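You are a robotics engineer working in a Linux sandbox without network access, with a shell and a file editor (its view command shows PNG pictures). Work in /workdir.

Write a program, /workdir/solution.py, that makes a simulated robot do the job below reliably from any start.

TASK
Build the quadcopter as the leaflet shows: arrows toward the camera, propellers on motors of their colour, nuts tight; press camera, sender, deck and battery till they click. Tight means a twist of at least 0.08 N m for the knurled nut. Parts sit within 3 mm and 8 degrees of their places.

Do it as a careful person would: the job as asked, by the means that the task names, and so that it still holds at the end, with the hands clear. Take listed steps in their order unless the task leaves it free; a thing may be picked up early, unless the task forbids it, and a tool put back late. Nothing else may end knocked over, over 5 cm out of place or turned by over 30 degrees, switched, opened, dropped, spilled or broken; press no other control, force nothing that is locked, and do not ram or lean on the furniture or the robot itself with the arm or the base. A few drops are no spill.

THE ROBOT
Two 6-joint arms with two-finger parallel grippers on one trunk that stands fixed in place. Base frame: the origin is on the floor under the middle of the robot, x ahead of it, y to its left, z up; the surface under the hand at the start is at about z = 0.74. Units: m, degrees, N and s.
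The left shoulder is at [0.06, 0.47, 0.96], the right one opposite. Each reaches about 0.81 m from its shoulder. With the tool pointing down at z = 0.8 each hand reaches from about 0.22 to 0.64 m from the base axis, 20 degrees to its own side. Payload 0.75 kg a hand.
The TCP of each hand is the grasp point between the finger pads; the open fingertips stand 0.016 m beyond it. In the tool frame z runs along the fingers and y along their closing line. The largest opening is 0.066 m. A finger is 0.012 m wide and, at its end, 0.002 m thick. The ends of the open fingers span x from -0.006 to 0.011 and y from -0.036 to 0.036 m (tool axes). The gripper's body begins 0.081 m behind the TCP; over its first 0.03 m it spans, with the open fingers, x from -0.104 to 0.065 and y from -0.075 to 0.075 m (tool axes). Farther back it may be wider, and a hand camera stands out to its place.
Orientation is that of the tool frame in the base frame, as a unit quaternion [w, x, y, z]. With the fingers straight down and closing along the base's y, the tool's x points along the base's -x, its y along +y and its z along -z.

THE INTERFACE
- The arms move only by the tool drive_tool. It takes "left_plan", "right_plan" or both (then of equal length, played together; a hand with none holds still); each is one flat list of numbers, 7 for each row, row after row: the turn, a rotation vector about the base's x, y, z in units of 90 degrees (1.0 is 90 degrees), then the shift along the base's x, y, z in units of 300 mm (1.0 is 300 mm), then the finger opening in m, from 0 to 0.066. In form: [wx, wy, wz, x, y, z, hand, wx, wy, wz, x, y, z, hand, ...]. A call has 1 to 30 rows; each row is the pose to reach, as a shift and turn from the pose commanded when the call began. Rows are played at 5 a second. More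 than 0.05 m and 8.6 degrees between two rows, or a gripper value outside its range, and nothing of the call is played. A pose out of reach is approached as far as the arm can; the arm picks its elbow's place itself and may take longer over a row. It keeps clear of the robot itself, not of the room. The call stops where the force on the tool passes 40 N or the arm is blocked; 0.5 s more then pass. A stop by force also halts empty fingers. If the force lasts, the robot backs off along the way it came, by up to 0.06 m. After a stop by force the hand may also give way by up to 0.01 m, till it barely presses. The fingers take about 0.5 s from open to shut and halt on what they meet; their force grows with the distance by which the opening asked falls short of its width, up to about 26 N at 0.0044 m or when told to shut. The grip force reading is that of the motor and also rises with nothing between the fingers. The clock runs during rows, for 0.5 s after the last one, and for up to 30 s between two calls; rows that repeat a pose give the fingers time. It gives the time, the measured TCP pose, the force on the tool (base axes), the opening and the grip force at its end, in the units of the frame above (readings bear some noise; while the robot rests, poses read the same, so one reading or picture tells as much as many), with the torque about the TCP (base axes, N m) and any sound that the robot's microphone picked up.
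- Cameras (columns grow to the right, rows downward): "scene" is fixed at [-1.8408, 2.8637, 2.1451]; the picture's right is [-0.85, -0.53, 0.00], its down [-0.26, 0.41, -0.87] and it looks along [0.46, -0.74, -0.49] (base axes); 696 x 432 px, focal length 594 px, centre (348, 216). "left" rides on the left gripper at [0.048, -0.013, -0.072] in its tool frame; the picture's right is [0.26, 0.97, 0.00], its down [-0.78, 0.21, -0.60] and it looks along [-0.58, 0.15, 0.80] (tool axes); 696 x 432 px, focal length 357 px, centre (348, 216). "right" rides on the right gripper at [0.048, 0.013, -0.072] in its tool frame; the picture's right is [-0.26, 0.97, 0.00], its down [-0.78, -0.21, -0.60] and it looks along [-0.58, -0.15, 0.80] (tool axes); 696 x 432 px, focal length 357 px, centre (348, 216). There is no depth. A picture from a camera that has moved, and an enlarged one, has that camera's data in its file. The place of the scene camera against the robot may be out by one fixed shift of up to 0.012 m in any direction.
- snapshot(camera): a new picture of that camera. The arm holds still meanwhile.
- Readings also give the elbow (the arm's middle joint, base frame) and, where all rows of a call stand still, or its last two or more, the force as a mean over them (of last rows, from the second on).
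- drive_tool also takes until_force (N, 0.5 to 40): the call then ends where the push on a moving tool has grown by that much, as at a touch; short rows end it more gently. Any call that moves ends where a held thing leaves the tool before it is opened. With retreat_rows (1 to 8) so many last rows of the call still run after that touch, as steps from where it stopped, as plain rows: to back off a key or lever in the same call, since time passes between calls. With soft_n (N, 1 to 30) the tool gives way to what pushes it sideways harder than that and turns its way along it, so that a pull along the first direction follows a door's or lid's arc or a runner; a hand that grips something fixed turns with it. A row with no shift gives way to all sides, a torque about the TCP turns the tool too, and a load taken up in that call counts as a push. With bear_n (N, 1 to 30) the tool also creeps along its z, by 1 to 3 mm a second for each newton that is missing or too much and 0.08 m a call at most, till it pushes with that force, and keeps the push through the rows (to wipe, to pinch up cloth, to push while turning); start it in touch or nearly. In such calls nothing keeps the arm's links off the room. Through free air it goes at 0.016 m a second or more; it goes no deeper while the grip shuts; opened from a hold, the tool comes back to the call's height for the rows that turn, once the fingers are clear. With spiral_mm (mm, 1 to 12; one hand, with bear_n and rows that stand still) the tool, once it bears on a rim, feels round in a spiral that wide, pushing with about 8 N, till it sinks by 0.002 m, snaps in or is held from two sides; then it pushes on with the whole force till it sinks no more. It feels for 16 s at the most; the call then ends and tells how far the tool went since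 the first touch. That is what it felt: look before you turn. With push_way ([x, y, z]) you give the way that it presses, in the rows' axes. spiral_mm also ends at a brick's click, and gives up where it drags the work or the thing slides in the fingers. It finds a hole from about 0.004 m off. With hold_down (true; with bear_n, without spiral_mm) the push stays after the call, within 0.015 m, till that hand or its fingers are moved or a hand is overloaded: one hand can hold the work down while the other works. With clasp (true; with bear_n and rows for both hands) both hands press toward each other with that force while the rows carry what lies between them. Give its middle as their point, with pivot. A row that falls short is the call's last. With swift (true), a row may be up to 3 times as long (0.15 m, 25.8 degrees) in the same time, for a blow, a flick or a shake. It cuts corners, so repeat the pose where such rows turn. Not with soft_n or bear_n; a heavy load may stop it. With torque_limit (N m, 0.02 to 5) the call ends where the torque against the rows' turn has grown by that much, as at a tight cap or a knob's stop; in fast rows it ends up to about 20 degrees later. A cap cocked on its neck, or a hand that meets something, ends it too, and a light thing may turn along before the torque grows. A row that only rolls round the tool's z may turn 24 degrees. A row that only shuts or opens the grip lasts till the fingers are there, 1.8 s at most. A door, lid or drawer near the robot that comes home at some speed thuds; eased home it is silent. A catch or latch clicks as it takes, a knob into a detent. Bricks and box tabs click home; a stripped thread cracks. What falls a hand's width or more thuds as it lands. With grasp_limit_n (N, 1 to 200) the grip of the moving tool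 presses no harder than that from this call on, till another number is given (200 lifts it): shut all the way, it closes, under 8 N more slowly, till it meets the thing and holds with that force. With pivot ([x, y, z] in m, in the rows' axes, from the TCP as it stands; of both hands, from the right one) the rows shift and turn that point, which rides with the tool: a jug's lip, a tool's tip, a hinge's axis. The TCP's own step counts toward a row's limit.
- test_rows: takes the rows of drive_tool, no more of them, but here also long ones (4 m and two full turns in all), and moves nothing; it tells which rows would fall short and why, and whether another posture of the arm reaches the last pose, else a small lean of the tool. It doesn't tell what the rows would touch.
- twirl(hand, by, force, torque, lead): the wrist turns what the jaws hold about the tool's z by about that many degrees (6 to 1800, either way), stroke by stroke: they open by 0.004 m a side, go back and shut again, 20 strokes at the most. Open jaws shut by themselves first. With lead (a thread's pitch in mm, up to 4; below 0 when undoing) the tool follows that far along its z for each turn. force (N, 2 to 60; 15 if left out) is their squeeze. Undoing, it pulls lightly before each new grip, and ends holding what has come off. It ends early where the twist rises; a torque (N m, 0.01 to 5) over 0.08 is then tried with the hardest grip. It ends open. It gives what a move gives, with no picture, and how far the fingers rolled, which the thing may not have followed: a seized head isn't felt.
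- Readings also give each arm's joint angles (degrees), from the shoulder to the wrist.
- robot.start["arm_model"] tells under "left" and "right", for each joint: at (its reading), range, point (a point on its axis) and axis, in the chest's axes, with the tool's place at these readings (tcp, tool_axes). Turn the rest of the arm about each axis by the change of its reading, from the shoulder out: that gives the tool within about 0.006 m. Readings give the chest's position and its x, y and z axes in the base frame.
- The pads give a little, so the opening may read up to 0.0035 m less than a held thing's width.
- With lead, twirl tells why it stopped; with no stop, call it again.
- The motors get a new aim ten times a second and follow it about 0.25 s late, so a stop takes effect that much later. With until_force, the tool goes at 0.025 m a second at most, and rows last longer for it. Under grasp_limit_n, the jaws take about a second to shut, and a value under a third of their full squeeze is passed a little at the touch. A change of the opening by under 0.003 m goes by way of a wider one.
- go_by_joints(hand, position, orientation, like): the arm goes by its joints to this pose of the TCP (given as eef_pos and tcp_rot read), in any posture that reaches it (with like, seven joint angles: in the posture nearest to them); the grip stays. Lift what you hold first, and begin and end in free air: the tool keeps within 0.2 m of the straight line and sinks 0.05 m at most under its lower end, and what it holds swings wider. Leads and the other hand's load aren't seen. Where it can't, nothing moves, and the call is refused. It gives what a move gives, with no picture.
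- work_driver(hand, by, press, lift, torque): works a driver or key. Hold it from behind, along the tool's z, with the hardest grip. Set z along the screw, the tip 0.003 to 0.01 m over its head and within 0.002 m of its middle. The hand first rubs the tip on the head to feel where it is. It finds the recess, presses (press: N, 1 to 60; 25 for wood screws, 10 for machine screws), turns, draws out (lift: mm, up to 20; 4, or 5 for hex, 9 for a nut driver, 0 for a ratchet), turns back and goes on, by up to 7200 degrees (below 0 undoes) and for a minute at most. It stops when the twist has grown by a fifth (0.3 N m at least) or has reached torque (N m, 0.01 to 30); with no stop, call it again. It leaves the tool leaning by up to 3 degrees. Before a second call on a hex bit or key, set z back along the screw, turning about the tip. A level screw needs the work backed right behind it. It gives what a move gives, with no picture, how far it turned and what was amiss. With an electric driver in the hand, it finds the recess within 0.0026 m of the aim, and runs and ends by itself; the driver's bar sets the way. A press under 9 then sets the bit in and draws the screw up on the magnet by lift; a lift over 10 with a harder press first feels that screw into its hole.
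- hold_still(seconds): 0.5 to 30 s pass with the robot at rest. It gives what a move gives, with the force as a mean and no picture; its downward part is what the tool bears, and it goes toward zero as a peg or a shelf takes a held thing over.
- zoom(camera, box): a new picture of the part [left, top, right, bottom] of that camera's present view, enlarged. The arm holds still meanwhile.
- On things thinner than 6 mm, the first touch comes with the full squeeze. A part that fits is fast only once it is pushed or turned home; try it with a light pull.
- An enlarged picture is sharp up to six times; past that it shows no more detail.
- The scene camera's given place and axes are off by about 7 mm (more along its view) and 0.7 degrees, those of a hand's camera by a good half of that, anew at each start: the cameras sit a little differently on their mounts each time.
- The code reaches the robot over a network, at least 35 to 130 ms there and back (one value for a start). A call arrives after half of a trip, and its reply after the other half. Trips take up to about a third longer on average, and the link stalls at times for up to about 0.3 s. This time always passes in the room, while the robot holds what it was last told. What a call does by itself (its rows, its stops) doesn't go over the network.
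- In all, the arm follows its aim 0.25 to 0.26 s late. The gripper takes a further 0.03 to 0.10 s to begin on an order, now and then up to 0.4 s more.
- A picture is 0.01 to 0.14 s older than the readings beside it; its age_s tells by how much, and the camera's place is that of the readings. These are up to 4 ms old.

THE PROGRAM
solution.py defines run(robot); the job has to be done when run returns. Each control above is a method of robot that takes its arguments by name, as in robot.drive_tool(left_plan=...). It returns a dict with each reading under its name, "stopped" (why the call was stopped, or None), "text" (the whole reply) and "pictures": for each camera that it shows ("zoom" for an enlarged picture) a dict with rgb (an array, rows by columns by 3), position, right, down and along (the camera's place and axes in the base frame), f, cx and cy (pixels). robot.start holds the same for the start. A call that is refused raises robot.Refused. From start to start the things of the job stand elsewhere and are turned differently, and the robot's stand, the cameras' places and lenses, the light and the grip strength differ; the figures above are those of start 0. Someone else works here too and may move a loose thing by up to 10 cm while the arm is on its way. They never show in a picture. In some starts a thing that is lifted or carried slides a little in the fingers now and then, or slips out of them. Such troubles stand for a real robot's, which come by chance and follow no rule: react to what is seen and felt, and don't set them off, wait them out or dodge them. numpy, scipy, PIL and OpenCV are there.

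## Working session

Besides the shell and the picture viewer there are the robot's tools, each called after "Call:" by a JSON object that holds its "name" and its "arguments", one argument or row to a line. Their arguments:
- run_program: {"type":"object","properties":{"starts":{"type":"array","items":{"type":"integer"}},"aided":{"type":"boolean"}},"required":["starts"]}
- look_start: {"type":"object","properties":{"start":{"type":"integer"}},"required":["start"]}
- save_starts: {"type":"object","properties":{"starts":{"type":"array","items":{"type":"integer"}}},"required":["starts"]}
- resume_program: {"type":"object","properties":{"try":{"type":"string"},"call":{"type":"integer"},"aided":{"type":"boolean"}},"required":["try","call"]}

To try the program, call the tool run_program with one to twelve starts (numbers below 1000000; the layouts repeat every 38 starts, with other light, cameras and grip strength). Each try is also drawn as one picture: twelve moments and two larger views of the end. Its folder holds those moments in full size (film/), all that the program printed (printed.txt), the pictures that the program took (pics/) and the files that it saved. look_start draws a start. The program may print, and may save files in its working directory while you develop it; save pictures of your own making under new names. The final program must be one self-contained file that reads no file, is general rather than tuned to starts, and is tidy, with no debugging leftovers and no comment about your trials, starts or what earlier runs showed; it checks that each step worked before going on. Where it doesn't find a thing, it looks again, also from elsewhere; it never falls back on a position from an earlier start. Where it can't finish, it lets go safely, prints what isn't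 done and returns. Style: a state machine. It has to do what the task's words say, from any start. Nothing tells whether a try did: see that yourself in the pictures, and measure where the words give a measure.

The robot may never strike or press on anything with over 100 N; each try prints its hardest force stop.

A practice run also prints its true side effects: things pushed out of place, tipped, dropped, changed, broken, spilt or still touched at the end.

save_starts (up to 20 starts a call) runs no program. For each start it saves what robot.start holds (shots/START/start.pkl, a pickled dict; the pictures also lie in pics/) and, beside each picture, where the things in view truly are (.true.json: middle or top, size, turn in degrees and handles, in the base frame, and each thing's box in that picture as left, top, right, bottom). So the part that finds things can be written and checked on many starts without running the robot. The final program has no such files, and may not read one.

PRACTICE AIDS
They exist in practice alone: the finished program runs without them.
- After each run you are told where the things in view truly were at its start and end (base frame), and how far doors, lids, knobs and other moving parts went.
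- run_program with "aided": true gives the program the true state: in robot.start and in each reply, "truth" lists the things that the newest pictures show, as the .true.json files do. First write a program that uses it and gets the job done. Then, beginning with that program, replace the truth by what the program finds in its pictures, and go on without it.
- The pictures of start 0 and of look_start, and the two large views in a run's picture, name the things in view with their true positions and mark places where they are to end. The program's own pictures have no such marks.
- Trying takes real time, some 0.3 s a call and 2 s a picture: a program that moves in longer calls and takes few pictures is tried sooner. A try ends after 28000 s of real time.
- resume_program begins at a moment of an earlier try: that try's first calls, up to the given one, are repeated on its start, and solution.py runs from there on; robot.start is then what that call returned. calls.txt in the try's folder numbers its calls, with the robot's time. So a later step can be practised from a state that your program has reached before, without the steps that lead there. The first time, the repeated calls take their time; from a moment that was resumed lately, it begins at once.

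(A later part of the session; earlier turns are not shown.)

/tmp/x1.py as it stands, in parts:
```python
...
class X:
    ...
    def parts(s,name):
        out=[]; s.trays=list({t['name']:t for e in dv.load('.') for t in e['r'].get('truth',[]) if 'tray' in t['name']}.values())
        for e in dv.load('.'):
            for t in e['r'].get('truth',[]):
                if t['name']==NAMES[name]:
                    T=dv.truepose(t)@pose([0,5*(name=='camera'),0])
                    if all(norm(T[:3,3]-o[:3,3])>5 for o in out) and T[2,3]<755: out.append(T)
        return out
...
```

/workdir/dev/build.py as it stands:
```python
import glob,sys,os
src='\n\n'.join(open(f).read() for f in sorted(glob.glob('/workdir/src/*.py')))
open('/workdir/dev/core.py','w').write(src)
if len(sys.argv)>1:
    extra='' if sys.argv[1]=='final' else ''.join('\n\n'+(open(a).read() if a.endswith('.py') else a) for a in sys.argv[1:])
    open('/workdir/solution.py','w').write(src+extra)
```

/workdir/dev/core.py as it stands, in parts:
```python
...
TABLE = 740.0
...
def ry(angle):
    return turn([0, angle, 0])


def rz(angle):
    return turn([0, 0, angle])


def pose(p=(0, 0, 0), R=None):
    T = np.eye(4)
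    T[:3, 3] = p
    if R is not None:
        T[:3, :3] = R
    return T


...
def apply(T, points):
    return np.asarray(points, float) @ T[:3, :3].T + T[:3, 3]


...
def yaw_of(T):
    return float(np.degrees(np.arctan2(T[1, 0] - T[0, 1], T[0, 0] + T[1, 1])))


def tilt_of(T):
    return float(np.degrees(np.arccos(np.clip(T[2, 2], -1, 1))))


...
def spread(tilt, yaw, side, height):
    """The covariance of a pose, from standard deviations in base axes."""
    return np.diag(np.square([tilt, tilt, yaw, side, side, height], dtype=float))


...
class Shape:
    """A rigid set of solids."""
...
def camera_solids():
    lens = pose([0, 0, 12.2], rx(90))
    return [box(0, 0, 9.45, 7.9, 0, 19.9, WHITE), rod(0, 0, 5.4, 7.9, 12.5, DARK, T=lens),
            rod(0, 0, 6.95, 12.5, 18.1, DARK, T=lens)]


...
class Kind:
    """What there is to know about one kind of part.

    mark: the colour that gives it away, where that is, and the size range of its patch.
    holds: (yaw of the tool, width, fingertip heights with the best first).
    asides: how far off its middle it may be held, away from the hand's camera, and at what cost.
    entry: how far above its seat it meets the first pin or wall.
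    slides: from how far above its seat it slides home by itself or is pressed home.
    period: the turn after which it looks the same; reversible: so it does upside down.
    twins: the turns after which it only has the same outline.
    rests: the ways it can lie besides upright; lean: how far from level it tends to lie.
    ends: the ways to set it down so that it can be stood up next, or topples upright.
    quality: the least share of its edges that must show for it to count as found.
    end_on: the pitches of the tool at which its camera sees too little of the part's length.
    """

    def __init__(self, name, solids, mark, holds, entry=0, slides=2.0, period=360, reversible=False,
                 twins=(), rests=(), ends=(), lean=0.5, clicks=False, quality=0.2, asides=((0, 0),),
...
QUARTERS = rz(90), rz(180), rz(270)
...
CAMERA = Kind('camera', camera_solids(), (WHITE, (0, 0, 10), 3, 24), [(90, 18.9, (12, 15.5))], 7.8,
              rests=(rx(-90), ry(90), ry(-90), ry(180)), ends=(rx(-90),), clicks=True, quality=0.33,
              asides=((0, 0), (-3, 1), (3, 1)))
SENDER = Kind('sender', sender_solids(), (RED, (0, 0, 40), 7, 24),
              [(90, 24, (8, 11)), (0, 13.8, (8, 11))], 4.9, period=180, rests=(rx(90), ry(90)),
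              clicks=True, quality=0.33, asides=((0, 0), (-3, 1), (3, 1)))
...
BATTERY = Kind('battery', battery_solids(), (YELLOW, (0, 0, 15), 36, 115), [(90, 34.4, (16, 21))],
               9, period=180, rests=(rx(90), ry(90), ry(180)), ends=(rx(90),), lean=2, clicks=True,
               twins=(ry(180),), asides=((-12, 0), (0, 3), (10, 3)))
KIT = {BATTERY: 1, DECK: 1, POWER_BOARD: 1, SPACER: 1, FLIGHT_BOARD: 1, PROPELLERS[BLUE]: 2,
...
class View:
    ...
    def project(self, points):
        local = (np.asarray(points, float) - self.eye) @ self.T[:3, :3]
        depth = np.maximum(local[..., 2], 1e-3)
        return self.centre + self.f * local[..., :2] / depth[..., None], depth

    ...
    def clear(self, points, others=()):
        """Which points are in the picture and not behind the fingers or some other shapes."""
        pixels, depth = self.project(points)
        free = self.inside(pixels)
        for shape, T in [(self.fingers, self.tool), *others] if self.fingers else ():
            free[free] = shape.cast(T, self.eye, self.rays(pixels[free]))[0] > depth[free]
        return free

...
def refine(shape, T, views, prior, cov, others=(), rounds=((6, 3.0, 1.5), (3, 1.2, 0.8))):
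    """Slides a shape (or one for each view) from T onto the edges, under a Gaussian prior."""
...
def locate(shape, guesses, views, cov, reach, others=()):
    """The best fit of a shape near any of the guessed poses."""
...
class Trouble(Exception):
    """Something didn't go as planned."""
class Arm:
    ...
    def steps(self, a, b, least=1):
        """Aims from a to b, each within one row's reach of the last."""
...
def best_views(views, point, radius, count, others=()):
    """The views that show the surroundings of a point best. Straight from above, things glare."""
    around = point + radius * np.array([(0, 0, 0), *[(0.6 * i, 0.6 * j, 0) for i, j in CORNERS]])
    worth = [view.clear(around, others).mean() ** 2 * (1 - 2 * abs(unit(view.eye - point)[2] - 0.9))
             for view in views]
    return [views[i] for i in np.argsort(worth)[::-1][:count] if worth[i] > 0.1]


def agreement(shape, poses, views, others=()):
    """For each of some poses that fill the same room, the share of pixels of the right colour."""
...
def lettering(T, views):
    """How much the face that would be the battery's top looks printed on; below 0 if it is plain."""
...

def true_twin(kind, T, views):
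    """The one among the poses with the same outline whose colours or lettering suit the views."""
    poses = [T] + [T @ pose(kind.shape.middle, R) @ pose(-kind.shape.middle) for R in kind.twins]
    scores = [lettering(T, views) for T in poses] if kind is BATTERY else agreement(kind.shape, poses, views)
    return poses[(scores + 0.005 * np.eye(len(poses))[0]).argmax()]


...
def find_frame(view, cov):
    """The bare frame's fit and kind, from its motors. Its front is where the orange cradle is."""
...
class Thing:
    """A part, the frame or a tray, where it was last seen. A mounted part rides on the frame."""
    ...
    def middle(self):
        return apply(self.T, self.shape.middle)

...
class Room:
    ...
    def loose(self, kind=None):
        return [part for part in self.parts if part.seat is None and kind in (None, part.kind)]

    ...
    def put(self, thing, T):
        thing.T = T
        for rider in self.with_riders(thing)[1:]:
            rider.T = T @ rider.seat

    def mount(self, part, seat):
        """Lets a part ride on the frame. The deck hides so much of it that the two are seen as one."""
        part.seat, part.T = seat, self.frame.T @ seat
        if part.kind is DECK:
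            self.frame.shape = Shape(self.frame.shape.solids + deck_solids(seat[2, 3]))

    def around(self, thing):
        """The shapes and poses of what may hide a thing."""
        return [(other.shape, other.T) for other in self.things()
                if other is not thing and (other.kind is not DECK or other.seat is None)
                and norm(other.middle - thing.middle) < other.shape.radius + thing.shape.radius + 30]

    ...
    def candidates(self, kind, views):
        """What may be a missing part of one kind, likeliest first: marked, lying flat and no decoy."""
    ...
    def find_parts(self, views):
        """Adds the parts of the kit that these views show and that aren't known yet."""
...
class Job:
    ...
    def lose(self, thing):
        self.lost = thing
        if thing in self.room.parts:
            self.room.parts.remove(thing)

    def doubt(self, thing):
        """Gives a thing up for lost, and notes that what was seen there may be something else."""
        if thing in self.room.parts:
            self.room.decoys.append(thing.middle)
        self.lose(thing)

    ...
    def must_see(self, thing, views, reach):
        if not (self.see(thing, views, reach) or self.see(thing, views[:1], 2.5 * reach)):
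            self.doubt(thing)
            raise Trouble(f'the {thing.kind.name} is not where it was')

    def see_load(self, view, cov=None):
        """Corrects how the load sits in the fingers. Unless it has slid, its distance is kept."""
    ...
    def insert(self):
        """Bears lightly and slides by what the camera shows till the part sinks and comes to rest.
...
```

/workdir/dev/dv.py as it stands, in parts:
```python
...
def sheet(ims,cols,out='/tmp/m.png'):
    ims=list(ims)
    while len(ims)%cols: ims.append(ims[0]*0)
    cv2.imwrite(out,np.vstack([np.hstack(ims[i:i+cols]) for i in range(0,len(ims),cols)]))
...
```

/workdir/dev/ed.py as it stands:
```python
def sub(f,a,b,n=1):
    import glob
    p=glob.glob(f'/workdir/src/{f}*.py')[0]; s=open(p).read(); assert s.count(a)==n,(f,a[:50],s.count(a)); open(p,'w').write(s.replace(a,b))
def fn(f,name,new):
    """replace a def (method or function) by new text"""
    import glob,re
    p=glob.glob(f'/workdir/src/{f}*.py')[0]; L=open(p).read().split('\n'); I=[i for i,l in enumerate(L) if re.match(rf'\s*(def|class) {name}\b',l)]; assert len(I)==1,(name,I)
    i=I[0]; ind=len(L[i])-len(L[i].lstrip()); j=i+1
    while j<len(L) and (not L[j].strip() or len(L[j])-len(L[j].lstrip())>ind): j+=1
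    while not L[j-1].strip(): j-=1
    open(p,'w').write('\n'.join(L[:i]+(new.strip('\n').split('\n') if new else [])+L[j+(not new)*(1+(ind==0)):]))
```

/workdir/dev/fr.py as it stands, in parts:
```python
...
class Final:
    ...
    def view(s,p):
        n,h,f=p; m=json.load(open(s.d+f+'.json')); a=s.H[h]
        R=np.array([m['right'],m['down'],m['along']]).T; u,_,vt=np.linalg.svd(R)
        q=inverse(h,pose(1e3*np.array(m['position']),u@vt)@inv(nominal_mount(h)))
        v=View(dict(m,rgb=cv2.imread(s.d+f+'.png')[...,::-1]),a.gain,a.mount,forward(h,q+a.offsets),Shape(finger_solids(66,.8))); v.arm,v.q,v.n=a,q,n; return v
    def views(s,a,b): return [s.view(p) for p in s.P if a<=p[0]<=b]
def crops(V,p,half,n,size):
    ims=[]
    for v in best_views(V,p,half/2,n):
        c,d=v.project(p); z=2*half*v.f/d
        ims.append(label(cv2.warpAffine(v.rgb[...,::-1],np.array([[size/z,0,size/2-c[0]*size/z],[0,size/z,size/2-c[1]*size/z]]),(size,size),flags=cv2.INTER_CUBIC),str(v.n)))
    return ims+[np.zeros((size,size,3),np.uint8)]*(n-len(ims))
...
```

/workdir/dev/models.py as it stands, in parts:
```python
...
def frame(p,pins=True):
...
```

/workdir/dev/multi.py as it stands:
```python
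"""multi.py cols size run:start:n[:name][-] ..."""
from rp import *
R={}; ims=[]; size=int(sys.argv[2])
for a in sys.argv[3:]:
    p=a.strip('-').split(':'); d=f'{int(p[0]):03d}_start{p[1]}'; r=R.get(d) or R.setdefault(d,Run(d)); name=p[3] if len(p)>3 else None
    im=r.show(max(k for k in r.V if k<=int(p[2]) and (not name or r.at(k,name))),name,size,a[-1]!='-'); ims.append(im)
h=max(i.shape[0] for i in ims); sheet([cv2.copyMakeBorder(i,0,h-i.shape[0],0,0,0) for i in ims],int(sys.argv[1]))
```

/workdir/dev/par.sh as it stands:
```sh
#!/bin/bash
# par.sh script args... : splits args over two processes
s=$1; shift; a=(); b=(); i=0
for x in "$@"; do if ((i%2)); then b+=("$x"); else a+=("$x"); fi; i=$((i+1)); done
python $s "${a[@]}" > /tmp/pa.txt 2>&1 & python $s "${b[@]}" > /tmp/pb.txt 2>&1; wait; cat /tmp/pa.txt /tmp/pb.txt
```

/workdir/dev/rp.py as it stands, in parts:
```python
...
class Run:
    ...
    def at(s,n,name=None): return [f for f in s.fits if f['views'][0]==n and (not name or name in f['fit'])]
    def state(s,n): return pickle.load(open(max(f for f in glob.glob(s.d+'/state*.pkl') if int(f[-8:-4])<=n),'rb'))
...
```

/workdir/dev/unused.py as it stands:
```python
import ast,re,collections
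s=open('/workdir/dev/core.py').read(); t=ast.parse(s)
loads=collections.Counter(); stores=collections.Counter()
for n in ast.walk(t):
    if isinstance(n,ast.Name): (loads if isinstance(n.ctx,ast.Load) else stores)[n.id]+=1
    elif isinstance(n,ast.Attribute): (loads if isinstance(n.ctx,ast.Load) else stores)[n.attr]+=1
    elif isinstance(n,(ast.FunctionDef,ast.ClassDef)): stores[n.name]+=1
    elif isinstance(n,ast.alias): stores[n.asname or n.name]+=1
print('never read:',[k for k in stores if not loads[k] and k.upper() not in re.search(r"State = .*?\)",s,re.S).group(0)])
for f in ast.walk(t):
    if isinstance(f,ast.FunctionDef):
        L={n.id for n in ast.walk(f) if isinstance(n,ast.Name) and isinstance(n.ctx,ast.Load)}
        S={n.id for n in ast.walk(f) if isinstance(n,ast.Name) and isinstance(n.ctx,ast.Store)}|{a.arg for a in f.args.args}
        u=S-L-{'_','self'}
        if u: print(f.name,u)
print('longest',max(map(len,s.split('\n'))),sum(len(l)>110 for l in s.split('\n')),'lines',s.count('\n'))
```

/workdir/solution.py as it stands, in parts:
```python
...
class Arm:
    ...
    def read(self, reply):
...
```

View /tmp/m.png

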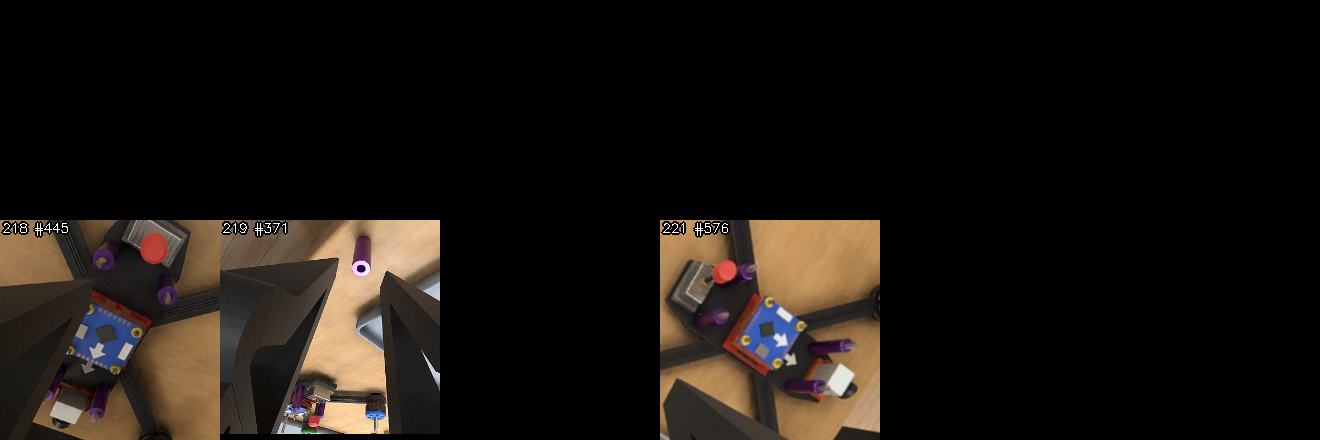

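```bash
cd /workdir/dev; cat > t_so.py <<'EOF'
"""t_so.py RUN_startS:x:y:yaw : tracks the frame back from the end; best view of each standoff seat under the deck"""
from fr import *
for a in sys.argv[1:]:
    run,x,y,yaw=a.split(':'); F=Final(run); job,room=F.job,F.room; fr=room.frame; fr.T=pose([float(x),float(y),TABLE],rz(float(yaw)))
    for st in job.steps[:10]:
        p=Thing(st.kind.shape,fr.T,st.kind); room.parts.append(p); st.part=p; room.mount(p,st.seat)
    S=[st.part for st in job.steps[5:9]]; best=[(0,0,None)]*4; t0=time.time()
    for pic_ in F.P[:-5:-1]+F.P[-5:150:-2]:
        if min(b[0] for b in best)>.45 or time.time()-t0>40: break
        v=F.view(pic_); T=fr.T; pts=[(4.7*np.cos(k),4.7*np.sin(k),z) for k in range(12) for z in range(2,27,3)]
        vis=lambda:[v.clear(apply(p.T,pts),room.around(p)+[(BATTERY.shape,fr.T@pose([0,0,42]))]).mean() for p in S]
        f=locate(fr.shape,[T],[v],spread(1,3,8,3),12,room.around(fr))
        if f.quality<.3 or f.support<60: f=find_frame(v,spread(1,10,50,4))[0]
        if f.quality<.25 or f.support<60: continue
        room.put(fr,f.T)
        for i,(p,c) in enumerate(zip(S,vis())):
            if c>best[i][0] and best[i][0]<=.45: best[i]=(c,agreement(p.shape,[p.T],[v],room.around(p))[0],crops([v],p.middle,24,1,110)[0])
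    print(run,*[f'{b[1]:.2f}@{b[0]:.1f}' for b in best],flush=True)
    cv2.imwrite(f'/tmp/so_{run}.png',cv2.convertScaleAbs(np.hstack([b[2] if b[2] is not None else np.zeros((110,110,3),np.uint8) for b in best]),alpha=1.8))
EOF
./par.sh t_so.py 041_start212:383:-14:-89 041_start213:368:-2:-91 041_start214:366:28:179 041_start215:364:-17:-91 041_start216:392:-15:4 041_start217:401:-196:-52 041_start218:363:14:-92 041_start219:354:-7:-1 041_start220:383:-17:89 041_start221:358:5:-93 041_start222:464:34:37 041_start223:375:-7:179 2>&1 | sort | cut -c1-200 | head -20; python - <<'EOF'
import cv2,glob,numpy as np
I=[np.pad(cv2.imread(f),((3,3),(6,6),(0,0)),constant_values=255) for f in sorted(glob.glob('/tmp/so_041*.png'))]
cv2.imwrite('/tmp/m.png',np.vstack([np.hstack(I[i:i+3]) for i in range(0,12,3)]))
EOF
```

```text
041_start212 0.73@0.6 0.67@0.6 0.78@0.6 0.88@0.7
041_start213 0.96@0.6 0.93@0.7 0.76@0.7 0.64@0.6
041_start214 0.83@0.7 0.83@0.8 0.89@0.7 0.82@0.7
041_start215 0.93@0.7 0.86@0.7 0.87@0.7 0.83@0.7
041_start216 0.93@0.6 0.88@0.7 0.77@0.6 0.96@0.7
041_start217 0.84@0.8 0.83@0.8 0.76@0.7 0.85@0.7
041_start218 0.96@0.6 0.94@0.7 0.77@0.6 0.78@0.5
041_start219 0.84@0.7 0.84@0.4 0.79@0.4 0.86@0.7
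041_start220 0.84@0.8 0.97@0.7 0.73@0.6 0.92@0.7
041_start221 0.89@0.7 0.98@0.7 0.89@0.6 0.73@0.7
041_start222 0.87@0.6 0.75@0.4 0.93@0.7 0.88@0.8
041_start223 0.95@0.8 0.83@0.6 0.75@0.7 0.91@0.3
```

View /tmp/m.png

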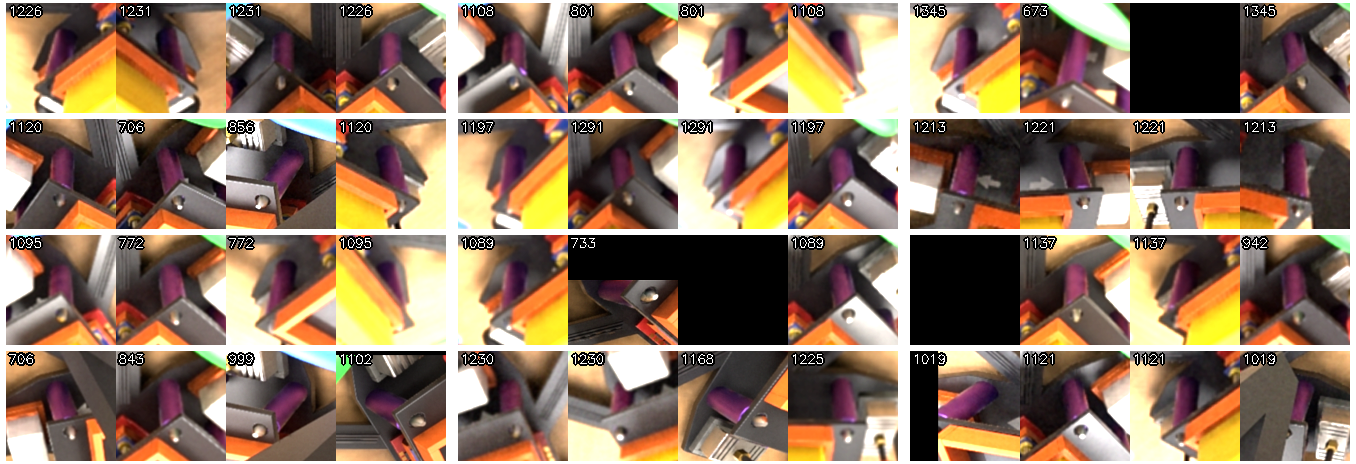

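```bash
cd /workdir/dev; cat mont.py | cut -c1-200; sed -n '1100,1103p' ../runs/041_start214/calls.txt | cut -c1-200; grep -n "stopped" ../runs/041_start214/calls.txt | grep -v torque | cut -c1-140 | head; ls ../runs/041_start214/pics/*.png | sort -V | xargs -n1 basename | awk -F_ '$1>1020 {printf "%s ",$1}' | cut -c1-700; cat ../runs/041_start214/pics/1336_left.json | tr -d ' \n' | cut -c1-400
```

```text
import sys,cv2,numpy as np
# mont.py out cols scale rot files...
out,cols,sc,rot=sys.argv[1],int(sys.argv[2]),float(sys.argv[3]),int(sys.argv[4])
ims=[]
for f in sys.argv[5:]:
    im=cv2.imread(f)
    if rot: im=im[::-1,::-1].copy()
    im=cv2.resize(im,(int(696*sc),int(432*sc)),interpolation=cv2.INTER_AREA)
    cv2.putText(im,f.split('/')[-1][:-4],(2,12),0,0.4,(255,255,0),1)
    ims.append(im)
while len(ims)%cols: ims.append(ims[0]*0)
cv2.imwrite(out,np.vstack([np.hstack(ims[i:i+cols]) for i in range(0,len(ims),cols)]))
1100 1249.9 s snapshot
1101 1251.2 s drive_tool
1102 1252.0 s drive_tool
1103 1252.1 s snapshot
1021 1023 1025 1027 1032 1034 1037 1044 1052 1057 1062 1067 1076 1082 1102 1113 1115 1117 1120 1126 1128 1130 1132 1134 1136 1138 1142 1144 1148 1153 1155 1157 1160 1164 1169 1171 1175 1180 1182 1184 1188 1190 1194 1197 1199 1201 1203 1205 1207 1210 1213 1215 1225 1228 1230 1233 1236 1238 1248 1251 1253 1257 1260 1262 1271 1273 1275 1277 1280 1282 1286 1290 1294 1297 1299 1301 1305 1309 1312 1314 1316 1318 1320 1322 1324 1326 1328 1334 1336 1339 1343 1345 
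{"position":[0.3853,0.0607,0.9952],"right":[-0.1284,-0.9832,0.1298],"down":[-0.9818,0.1444,0.1234],"along":[-0.14,-0.1116,-0.9838],"f":357.0,"cx":348.0,"cy":216.0,"age_s":0.051}
```

```bash
cd /workdir/dev; P=../runs/041_start214/pics; python mont.py /tmp/m.png 5 0.39 0 $(for n in 1120 1128 1134 1138 1144 1197 1199 1203 1207 1215 1228 1233 1236 1238 1248 1251 1262 1271 1282 1294; do ls $P/${n}_*.png; done)
```

```text
(no output)
```

View /tmp/m.png

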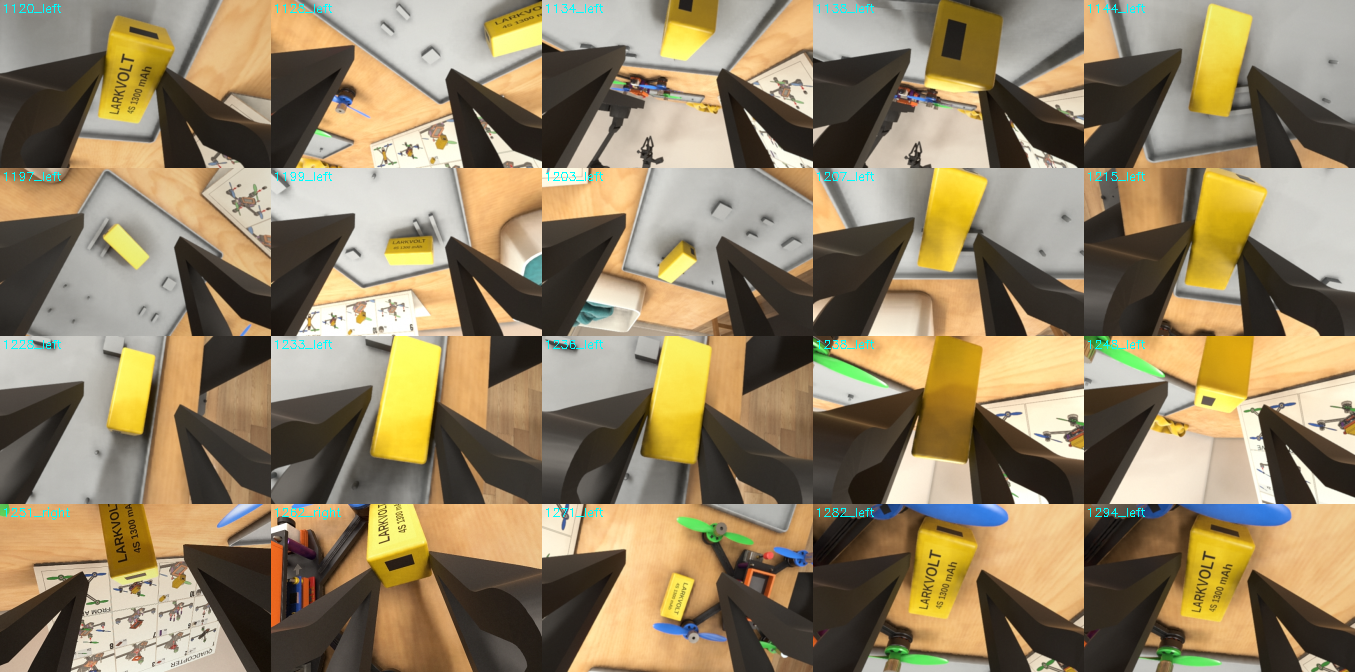

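```bash
cd /workdir/dev; cat > /tmp/t214.py <<'EOF'
from fr import *
F=Final('041_start214'); room=F.room; room.frame.T=pose([366,28,TABLE],rz(179))
for tw in ((ry(180),),(ry(180),ry(90),ry(-90))):
    BATTERY.twins=tw
    for a,b in ((1126,1132),(1197,1203),(1271,1277)):
        V=F.views(a,b); c=room.candidates(BATTERY,V)
        print(len(tw),a,[(t.middle.round(),round(tilt_of(t.T))) for t in c],[round(lettering(c[0].T@pose(BATTERY.shape.middle,ry(k))@pose(-BATTERY.shape.middle),V),3) for k in (0,90,180,270)])
EOF
cp /tmp/t214.py t214.py; python t214.py 2>&1 | head; P=../runs/041_start221/pics; ls $P/*.png | sort -V | xargs -n1 basename | awk -F_ '$1>170 && $1<400 {printf "%s%s ",$1,substr($2,1,1)}' | cut -c1-700; echo; awk '$1>170 && $1<400 && NF>4' ../runs/041_start221/calls.txt | head -5
```

```text
1 1126 [(array([532., 368., 770.]), 171)] [0.0, 0.0, np.float64(-0.131), np.float64(0.063)]
1 1197 [(array([519., 374., 766.]), 89)] [np.float64(0.075), 0.0, np.float64(-0.036), np.float64(-0.165)]
1 1271 [(array([485.,  54., 754.]), 0)] [np.float64(0.163), np.float64(-0.028), 0.0, 0.0]
3 1126 [(array([532., 368., 770.]), 85)] [np.float64(0.063), 0.0, 0.0, np.float64(-0.131)]
3 1197 [(array([519., 374., 766.]), 89)] [np.float64(0.075), 0.0, np.float64(-0.036), np.float64(-0.165)]
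3 1271 [(array([485.,  54., 754.]), 0)] [np.float64(0.163), np.float64(-0.028), 0.0, 0.0]
171l 173l 175l 177l 179l 181l 183l 185l 188l 193l 195l 197l 200l 203l 205l 207l 209l 211l 213l 215l 221l 223l 225l 227l 230l 233l 235l 237l 239l 241l 243l 245l 247l 249l 258l 261l 263l 265l 267l 269l 271l 273l 282l 285l 296l 299l 302l 304l 306l 308l 310l 318l 321l 323l 325l 327l 329l 331l 333l 339l 341l 343l 347l 350l 354l 364l 366l 368l 370l 374l 376l 378l 380l 388l 391l 
```

```bash
cd /workdir/dev; cat > /tmp/e6.py <<'EOF'
import sys; sys.path.insert(0,'/workdir/dev')
from ed import *
sub('c','twins=(ry(180),), asides','twins=(ry(180), ry(90), ry(-90)), asides')
sub('c','twins: the turns after which it only has the same outline.','twins: the turns after which it only has much the same outline.')
sub('k','''                self.doubt(thing)
            raise Trouble(f'the fingers shut''','''                self.doubt(thing)
            elif len(self.planner.failures) > 1:
                self.lose(thing)
            raise Trouble(f'the fingers shut''')
EOF
python /tmp/e6.py; python build.py; P=../runs/041_start221/pics; python mont.py /tmp/m.png 5 0.39 0 $(for n in 230 239 249 258 261 273 282 285 296 302 310 321 333 343 364 ; do ls $P/${n}_*.png; done)
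```

```text
(no output)
```

View /tmp/m.png

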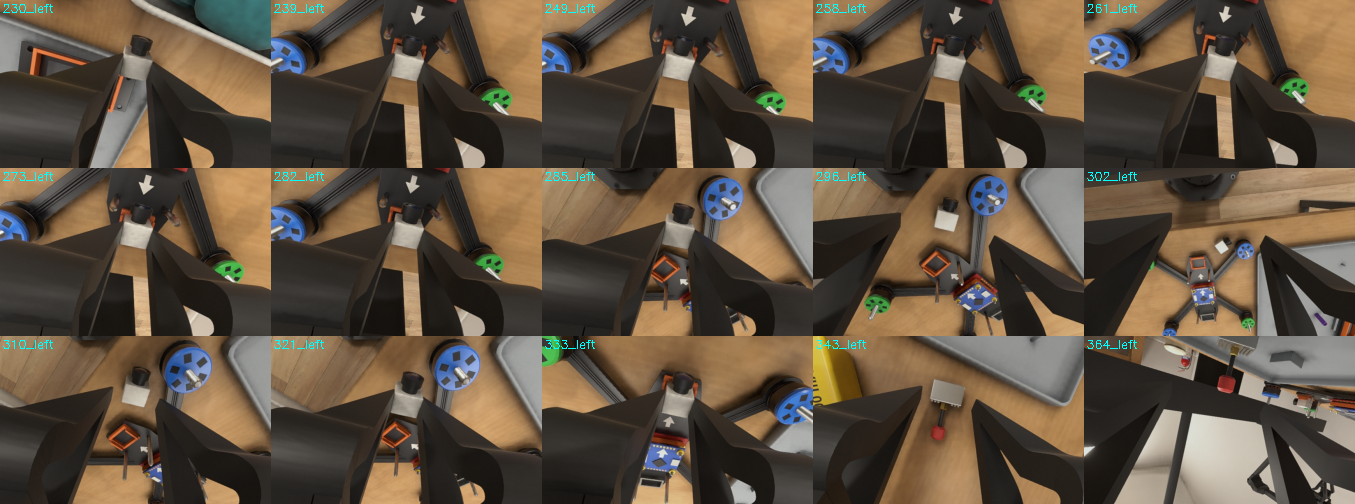

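```bash
cd /workdir/dev; cat > t221.py <<'EOF'
from fr import *
F=Final('041_start221'); room=F.room; room.find_parts(F.first); cam=room.loose(CAMERA)[0]; print(cam.T[:3,3],yaw_of(cam.T),tilt_of(cam.T))
V=best_views(F.first,cam.middle,20,8)
for k in (0,90,180,270):
    T=cam.T@pose(R=rz(k)); f=refine(CAMERA.shape,T,V[:4],T,spread(.5,10,4,4),(),((9,5,2),(4,2,1.2))); print(k,round(f.quality,2),round(f.support),agreement(CAMERA.shape,[f.T],V[:4]))
sheet(crops(F.first,cam.middle,40,5,200)+[cv2.resize(v.rgb[:,130:562,::-1],(200,200)) for v in F.views(221,223)],7)
EOF
python t221.py 2>&1 | head; grep -n "camera" ../runs/040_start202/out.txt | grep -v MISFIT | cut -c1-130 | head -8
```

```text
[566.86 380.42 740.14] 5.289859331771213 0.06098787578699664
0 0.46 199 [0.98]
90 0.29 108 [0.76]
180 0.5 209 [0.89]
270 0.31 135 [0.81]
161:MOVE camera left cost 2.1 tilt 10 10 gaps 13.0 13.0 from [538.8  66.2 740.7] to [315.6  -9.7 750.5] seat
163:     192 camera q0.59 s92 [-0.5 -0.4 -0.   0.5  0.3  0. ]
165:     194 camera q0.51 s156 [-0.1 -0.1 -0.3  0.2 -0.1  0.3]
166:     196 camera q0.57 s91 [-0.1  0.3  0.5  0.1  0.1 -0.2]
167:     199 camera q0.51 s67 [ 2.2  1.7  0.5  1.5 -1.8  1.5]
170:     201 camera q0.45 s47 [ 0.4 -3.4 -0.7  1.2  0.   0.9]
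171:     201 camera q0.63 s57 [ 0.2  1.  -0.4 -2.2 -0.6  2. ]
173:     201 camera q0.61 s62 [ 0.1  0.   0.1 -0.   0.  -0. ]
```

View /tmp/m.png

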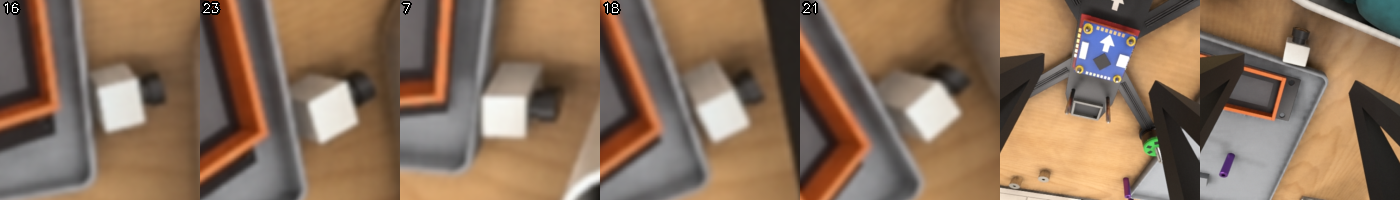

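```bash
cd /workdir/dev; cat > /tmp/e7.py <<'EOF'
import sys; sys.path.insert(0,'/workdir/dev')
from ed import *
fn('f','true_twin','''
def lens_shade(T, views, unseen):
    """How light it is where the camera's lens would show past its body."""
    points = apply(T, list(itertools.product((-4, 0, 4), (-13, -15, -17), (9, 12, 15))))
    shades = [view.at(view.project(points[view.clear(points, [(CAMERA_BODY, T)])])[0]).max(1) for view in views]
    return np.concatenate(shades + [np.full(6, unseen)]).mean()


def true_twin(kind, T, views):
    """The one among the poses with the same outline whose colours, lettering or lens suit the views."""
    body = kind.shape.middles[0]
    poses = [T] + [T @ pose(body, R) @ pose(-body) for R in kind.twins]
    if kind is CAMERA:
        return poses[np.argmin([lens_shade(T, views, 0)] + [1.3 * lens_shade(T, views, 150) for T in poses[1:]])]
    scores = [lettering(T, views) for T in poses] if kind is BATTERY else agreement(kind.shape, poses, views)
    return poses[(scores + 0.005 * np.eye(len(poses))[0]).argmax()]
''')
sub('c','''clicks=True, quality=0.33,
              asides=((0, 0), (-3, 1), (3, 1)))
SENDER''','''clicks=True, quality=0.33,
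              twins=QUARTERS, asides=((0, 0), (-3, 1), (3, 1)))
CAMERA_BODY = Shape(camera_solids()[:1])
SENDER''')
EOF
python /tmp/e7.py; python build.py; cat > t_lens.py <<'EOF'
from rp import *
def row(T,V):
    b=CAMERA.shape.middles[0]; P=[T@pose(b,rz(k))@pose(-b) for k in (0,90,180,270)]
    own=[lens_shade(p,V,0) for p in P]; alt=[lens_shade(p,V,150) for p in P]
    return own[0]/min(alt[1:]),own[2]/alt[0],own[0]
A=[];B=[]
for d in sorted(glob.glob('/workdir/runs/02[3-9]_*')+glob.glob('/workdir/runs/03[01]_*')+glob.glob('/workdir/runs/040_*')):
    try: r=Run(d)
    except Exception: continue
    f=[f for f in r.fits if f['fit']=='camera' and f['tag']=='approach' and f['q']>.33]
    if not f: continue
    f=f[0]; A.append((*row(f['T'],[r.view(f['views'][0])]),d[14:]))
    s=r.state(80); T=[T for n,T,_ in s['parts'] if n=='camera']
    if T: V=best_views([r.view(n) for n in r.V if n<s['n']],T[0][:3,3],20,8); B.append((*row(T[0],V),d[14:]))
for n,X in(('close',A),('survey',B)):
    print(n,len(X),'keep ratio (flip if >1.3) top',[(round(x[0],2),x[3]) for x in sorted(X)[::-1][:4]],'| fix ratio pct',np.percentile([x[1] for x in X],[0,10,25,50]).round(2).tolist(),'shade max',round(max(x[2] for x in X)))
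EOF
(python t_lens.py 2>&1 | tail -4 | sed 's/np.float64//g' | cut -c1-330) & python t221.py 2>&1 | head -1; wait
```

```text
  File "/workdir/dev/rp.py", line 25, in state
    def state(s,n): return pickle.load(open(max(f for f in glob.glob(s.d+'/state*.pkl') if int(f[-8:-4])<=n),'rb'))
                                            ~~~^^^^^^^^^^^^^^^^^^^^^^^^^^^^^^^^^^^^^^^^^^^^^^^^^^^^^^^^^^^^^
ValueError: max() iterable argument is empty
[566.58 380.26 740.39] -174.1017155558968 0.10748809195553875
```

```bash
cd /workdir/dev; sed -i "s/s=r.state(80);/s=pickle.load(open(min(glob.glob(d+'\/state*.pkl')),'rb'));/" t_lens.py; python t_lens.py 2>&1 | tail -4 | sed 's/np.float64//g' | cut -c1-330; python multi.py 5 240 40:202:192:camera 40:202:199:camera 40:202:209:camera 40:202:235:camera 40:202:275:camera 2>&1 | tail -2
```

```text
close 71 keep ratio (flip if >1.3) top [((0.53), '031_start190'), ((0.53), '027_start128'), ((0.51), '025_start90'), ((0.49), '028_start152')] | fix ratio pct [0.77, 1.17, 1.37, 1.7] shade max 62
survey 70 keep ratio (flip if >1.3) top [((2.04), '025_start65'), ((1.39), '023_start16'), ((1.08), '025_start74'), ((1.07), '023_start10')] | fix ratio pct [0.31, 1.22, 1.39, 1.96] shade max 198
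```

View /tmp/m.png

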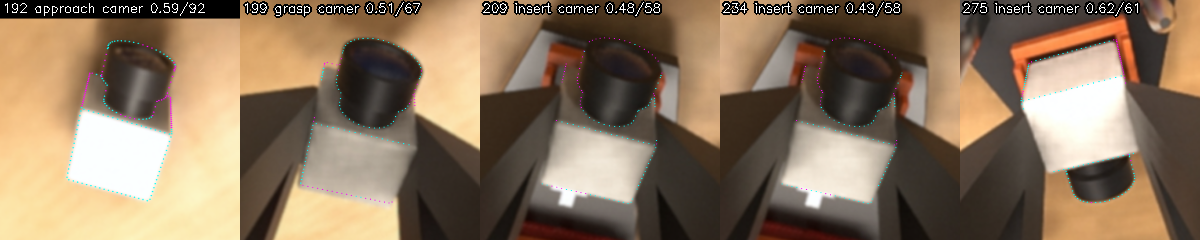

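```bash
cd /workdir/dev; python - <<'EOF'
from ed import *
sub('f','''        return poses[np.argmin([lens_shade(T, views, 0)] + [1.3 * lens_shade(T, views, 150) for T in poses[1:]])]
''','''        shades = [lens_shade(T, views, 0)] + [1.15 * lens_shade(T, views, 150) for T in poses[1:]]
        return poses[np.argmin(shades)]
''')
EOF
python build.py; python unused.py | head -4; (timeout 420 python t_lost.py 0:50 > /tmp/la.txt 2>&1 & timeout 420 python t_lost.py 50:101 > /tmp/lb.txt 2>&1; wait); cat /tmp/la.txt /tmp/lb.txt | cut -c1-150 | head -12
cat > t_yaw.py <<'EOF'
"""camera and battery poses found in the first survey of final-build runs"""
from fr import *
for a in sys.argv[1:]:
    F=Final(a); print(a[9:],*[f'{k.name[:3]} {yaw_of(t.T):.0f}/{tilt_of(t.T):.0f}' for k in(CAMERA,BATTERY) for t in F.room.candidates(k,F.first)[:1]],end=' | ',flush=True)
EOF
./par.sh t_yaw.py $(for s in $(seq 212 223); do echo 041_start$s; done) | cut -c1-700 | head -5; echo; python build.py final; cp -r ../src ../old/src_042; cp ../solution.py ../old/solution_042.py
```

```text
never read: []
edges {'eye'}
longest 119 25 lines 2833
3 nut tilt 180 away 2 seen 4 -> [(1, 0)] 0s
24 nut tilt 0 away 5 seen 4 -> [] 0s
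49 nut tilt 180 away 110 seen 3 -> [(1, 0)] 0s
ok 46 of 49
68 nut tilt 180 away 1 seen 4 -> [(2, 0)] 0s
77 nut tilt 180 away 5 seen 4 -> [(4, 0)] 0s
ok 36 of 38
212 cam -94/0 bat 91/0 | 214 cam -133/0 bat 175/1 | 216 cam 100/0 bat 11/2 | 218 cam 89/0 bat 87/1 | 220 cam -26/0 bat 161/0 | 222 cam 176/1 bat 82/1 | 213 cam -153/0 bat 89/0 | 215 cam 179/0 bat 90/1 | 217 cam 137/0 bat 89/1 | 219 cam -145/0 bat -0/1 | 221 cam -174/0 bat 33/4 | 223 cam 138/0 bat 108/0 | 
```

```bash
cd /workdir; cmp solution.py old/solution_042.py && echo same; wc solution.py; python -c "import ast;ast.parse(open('solution.py').read())"; ls runs | tail -3
```

```text
same
  2833  16954 140164 solution.py
041_start221
041_start222
041_start223
```

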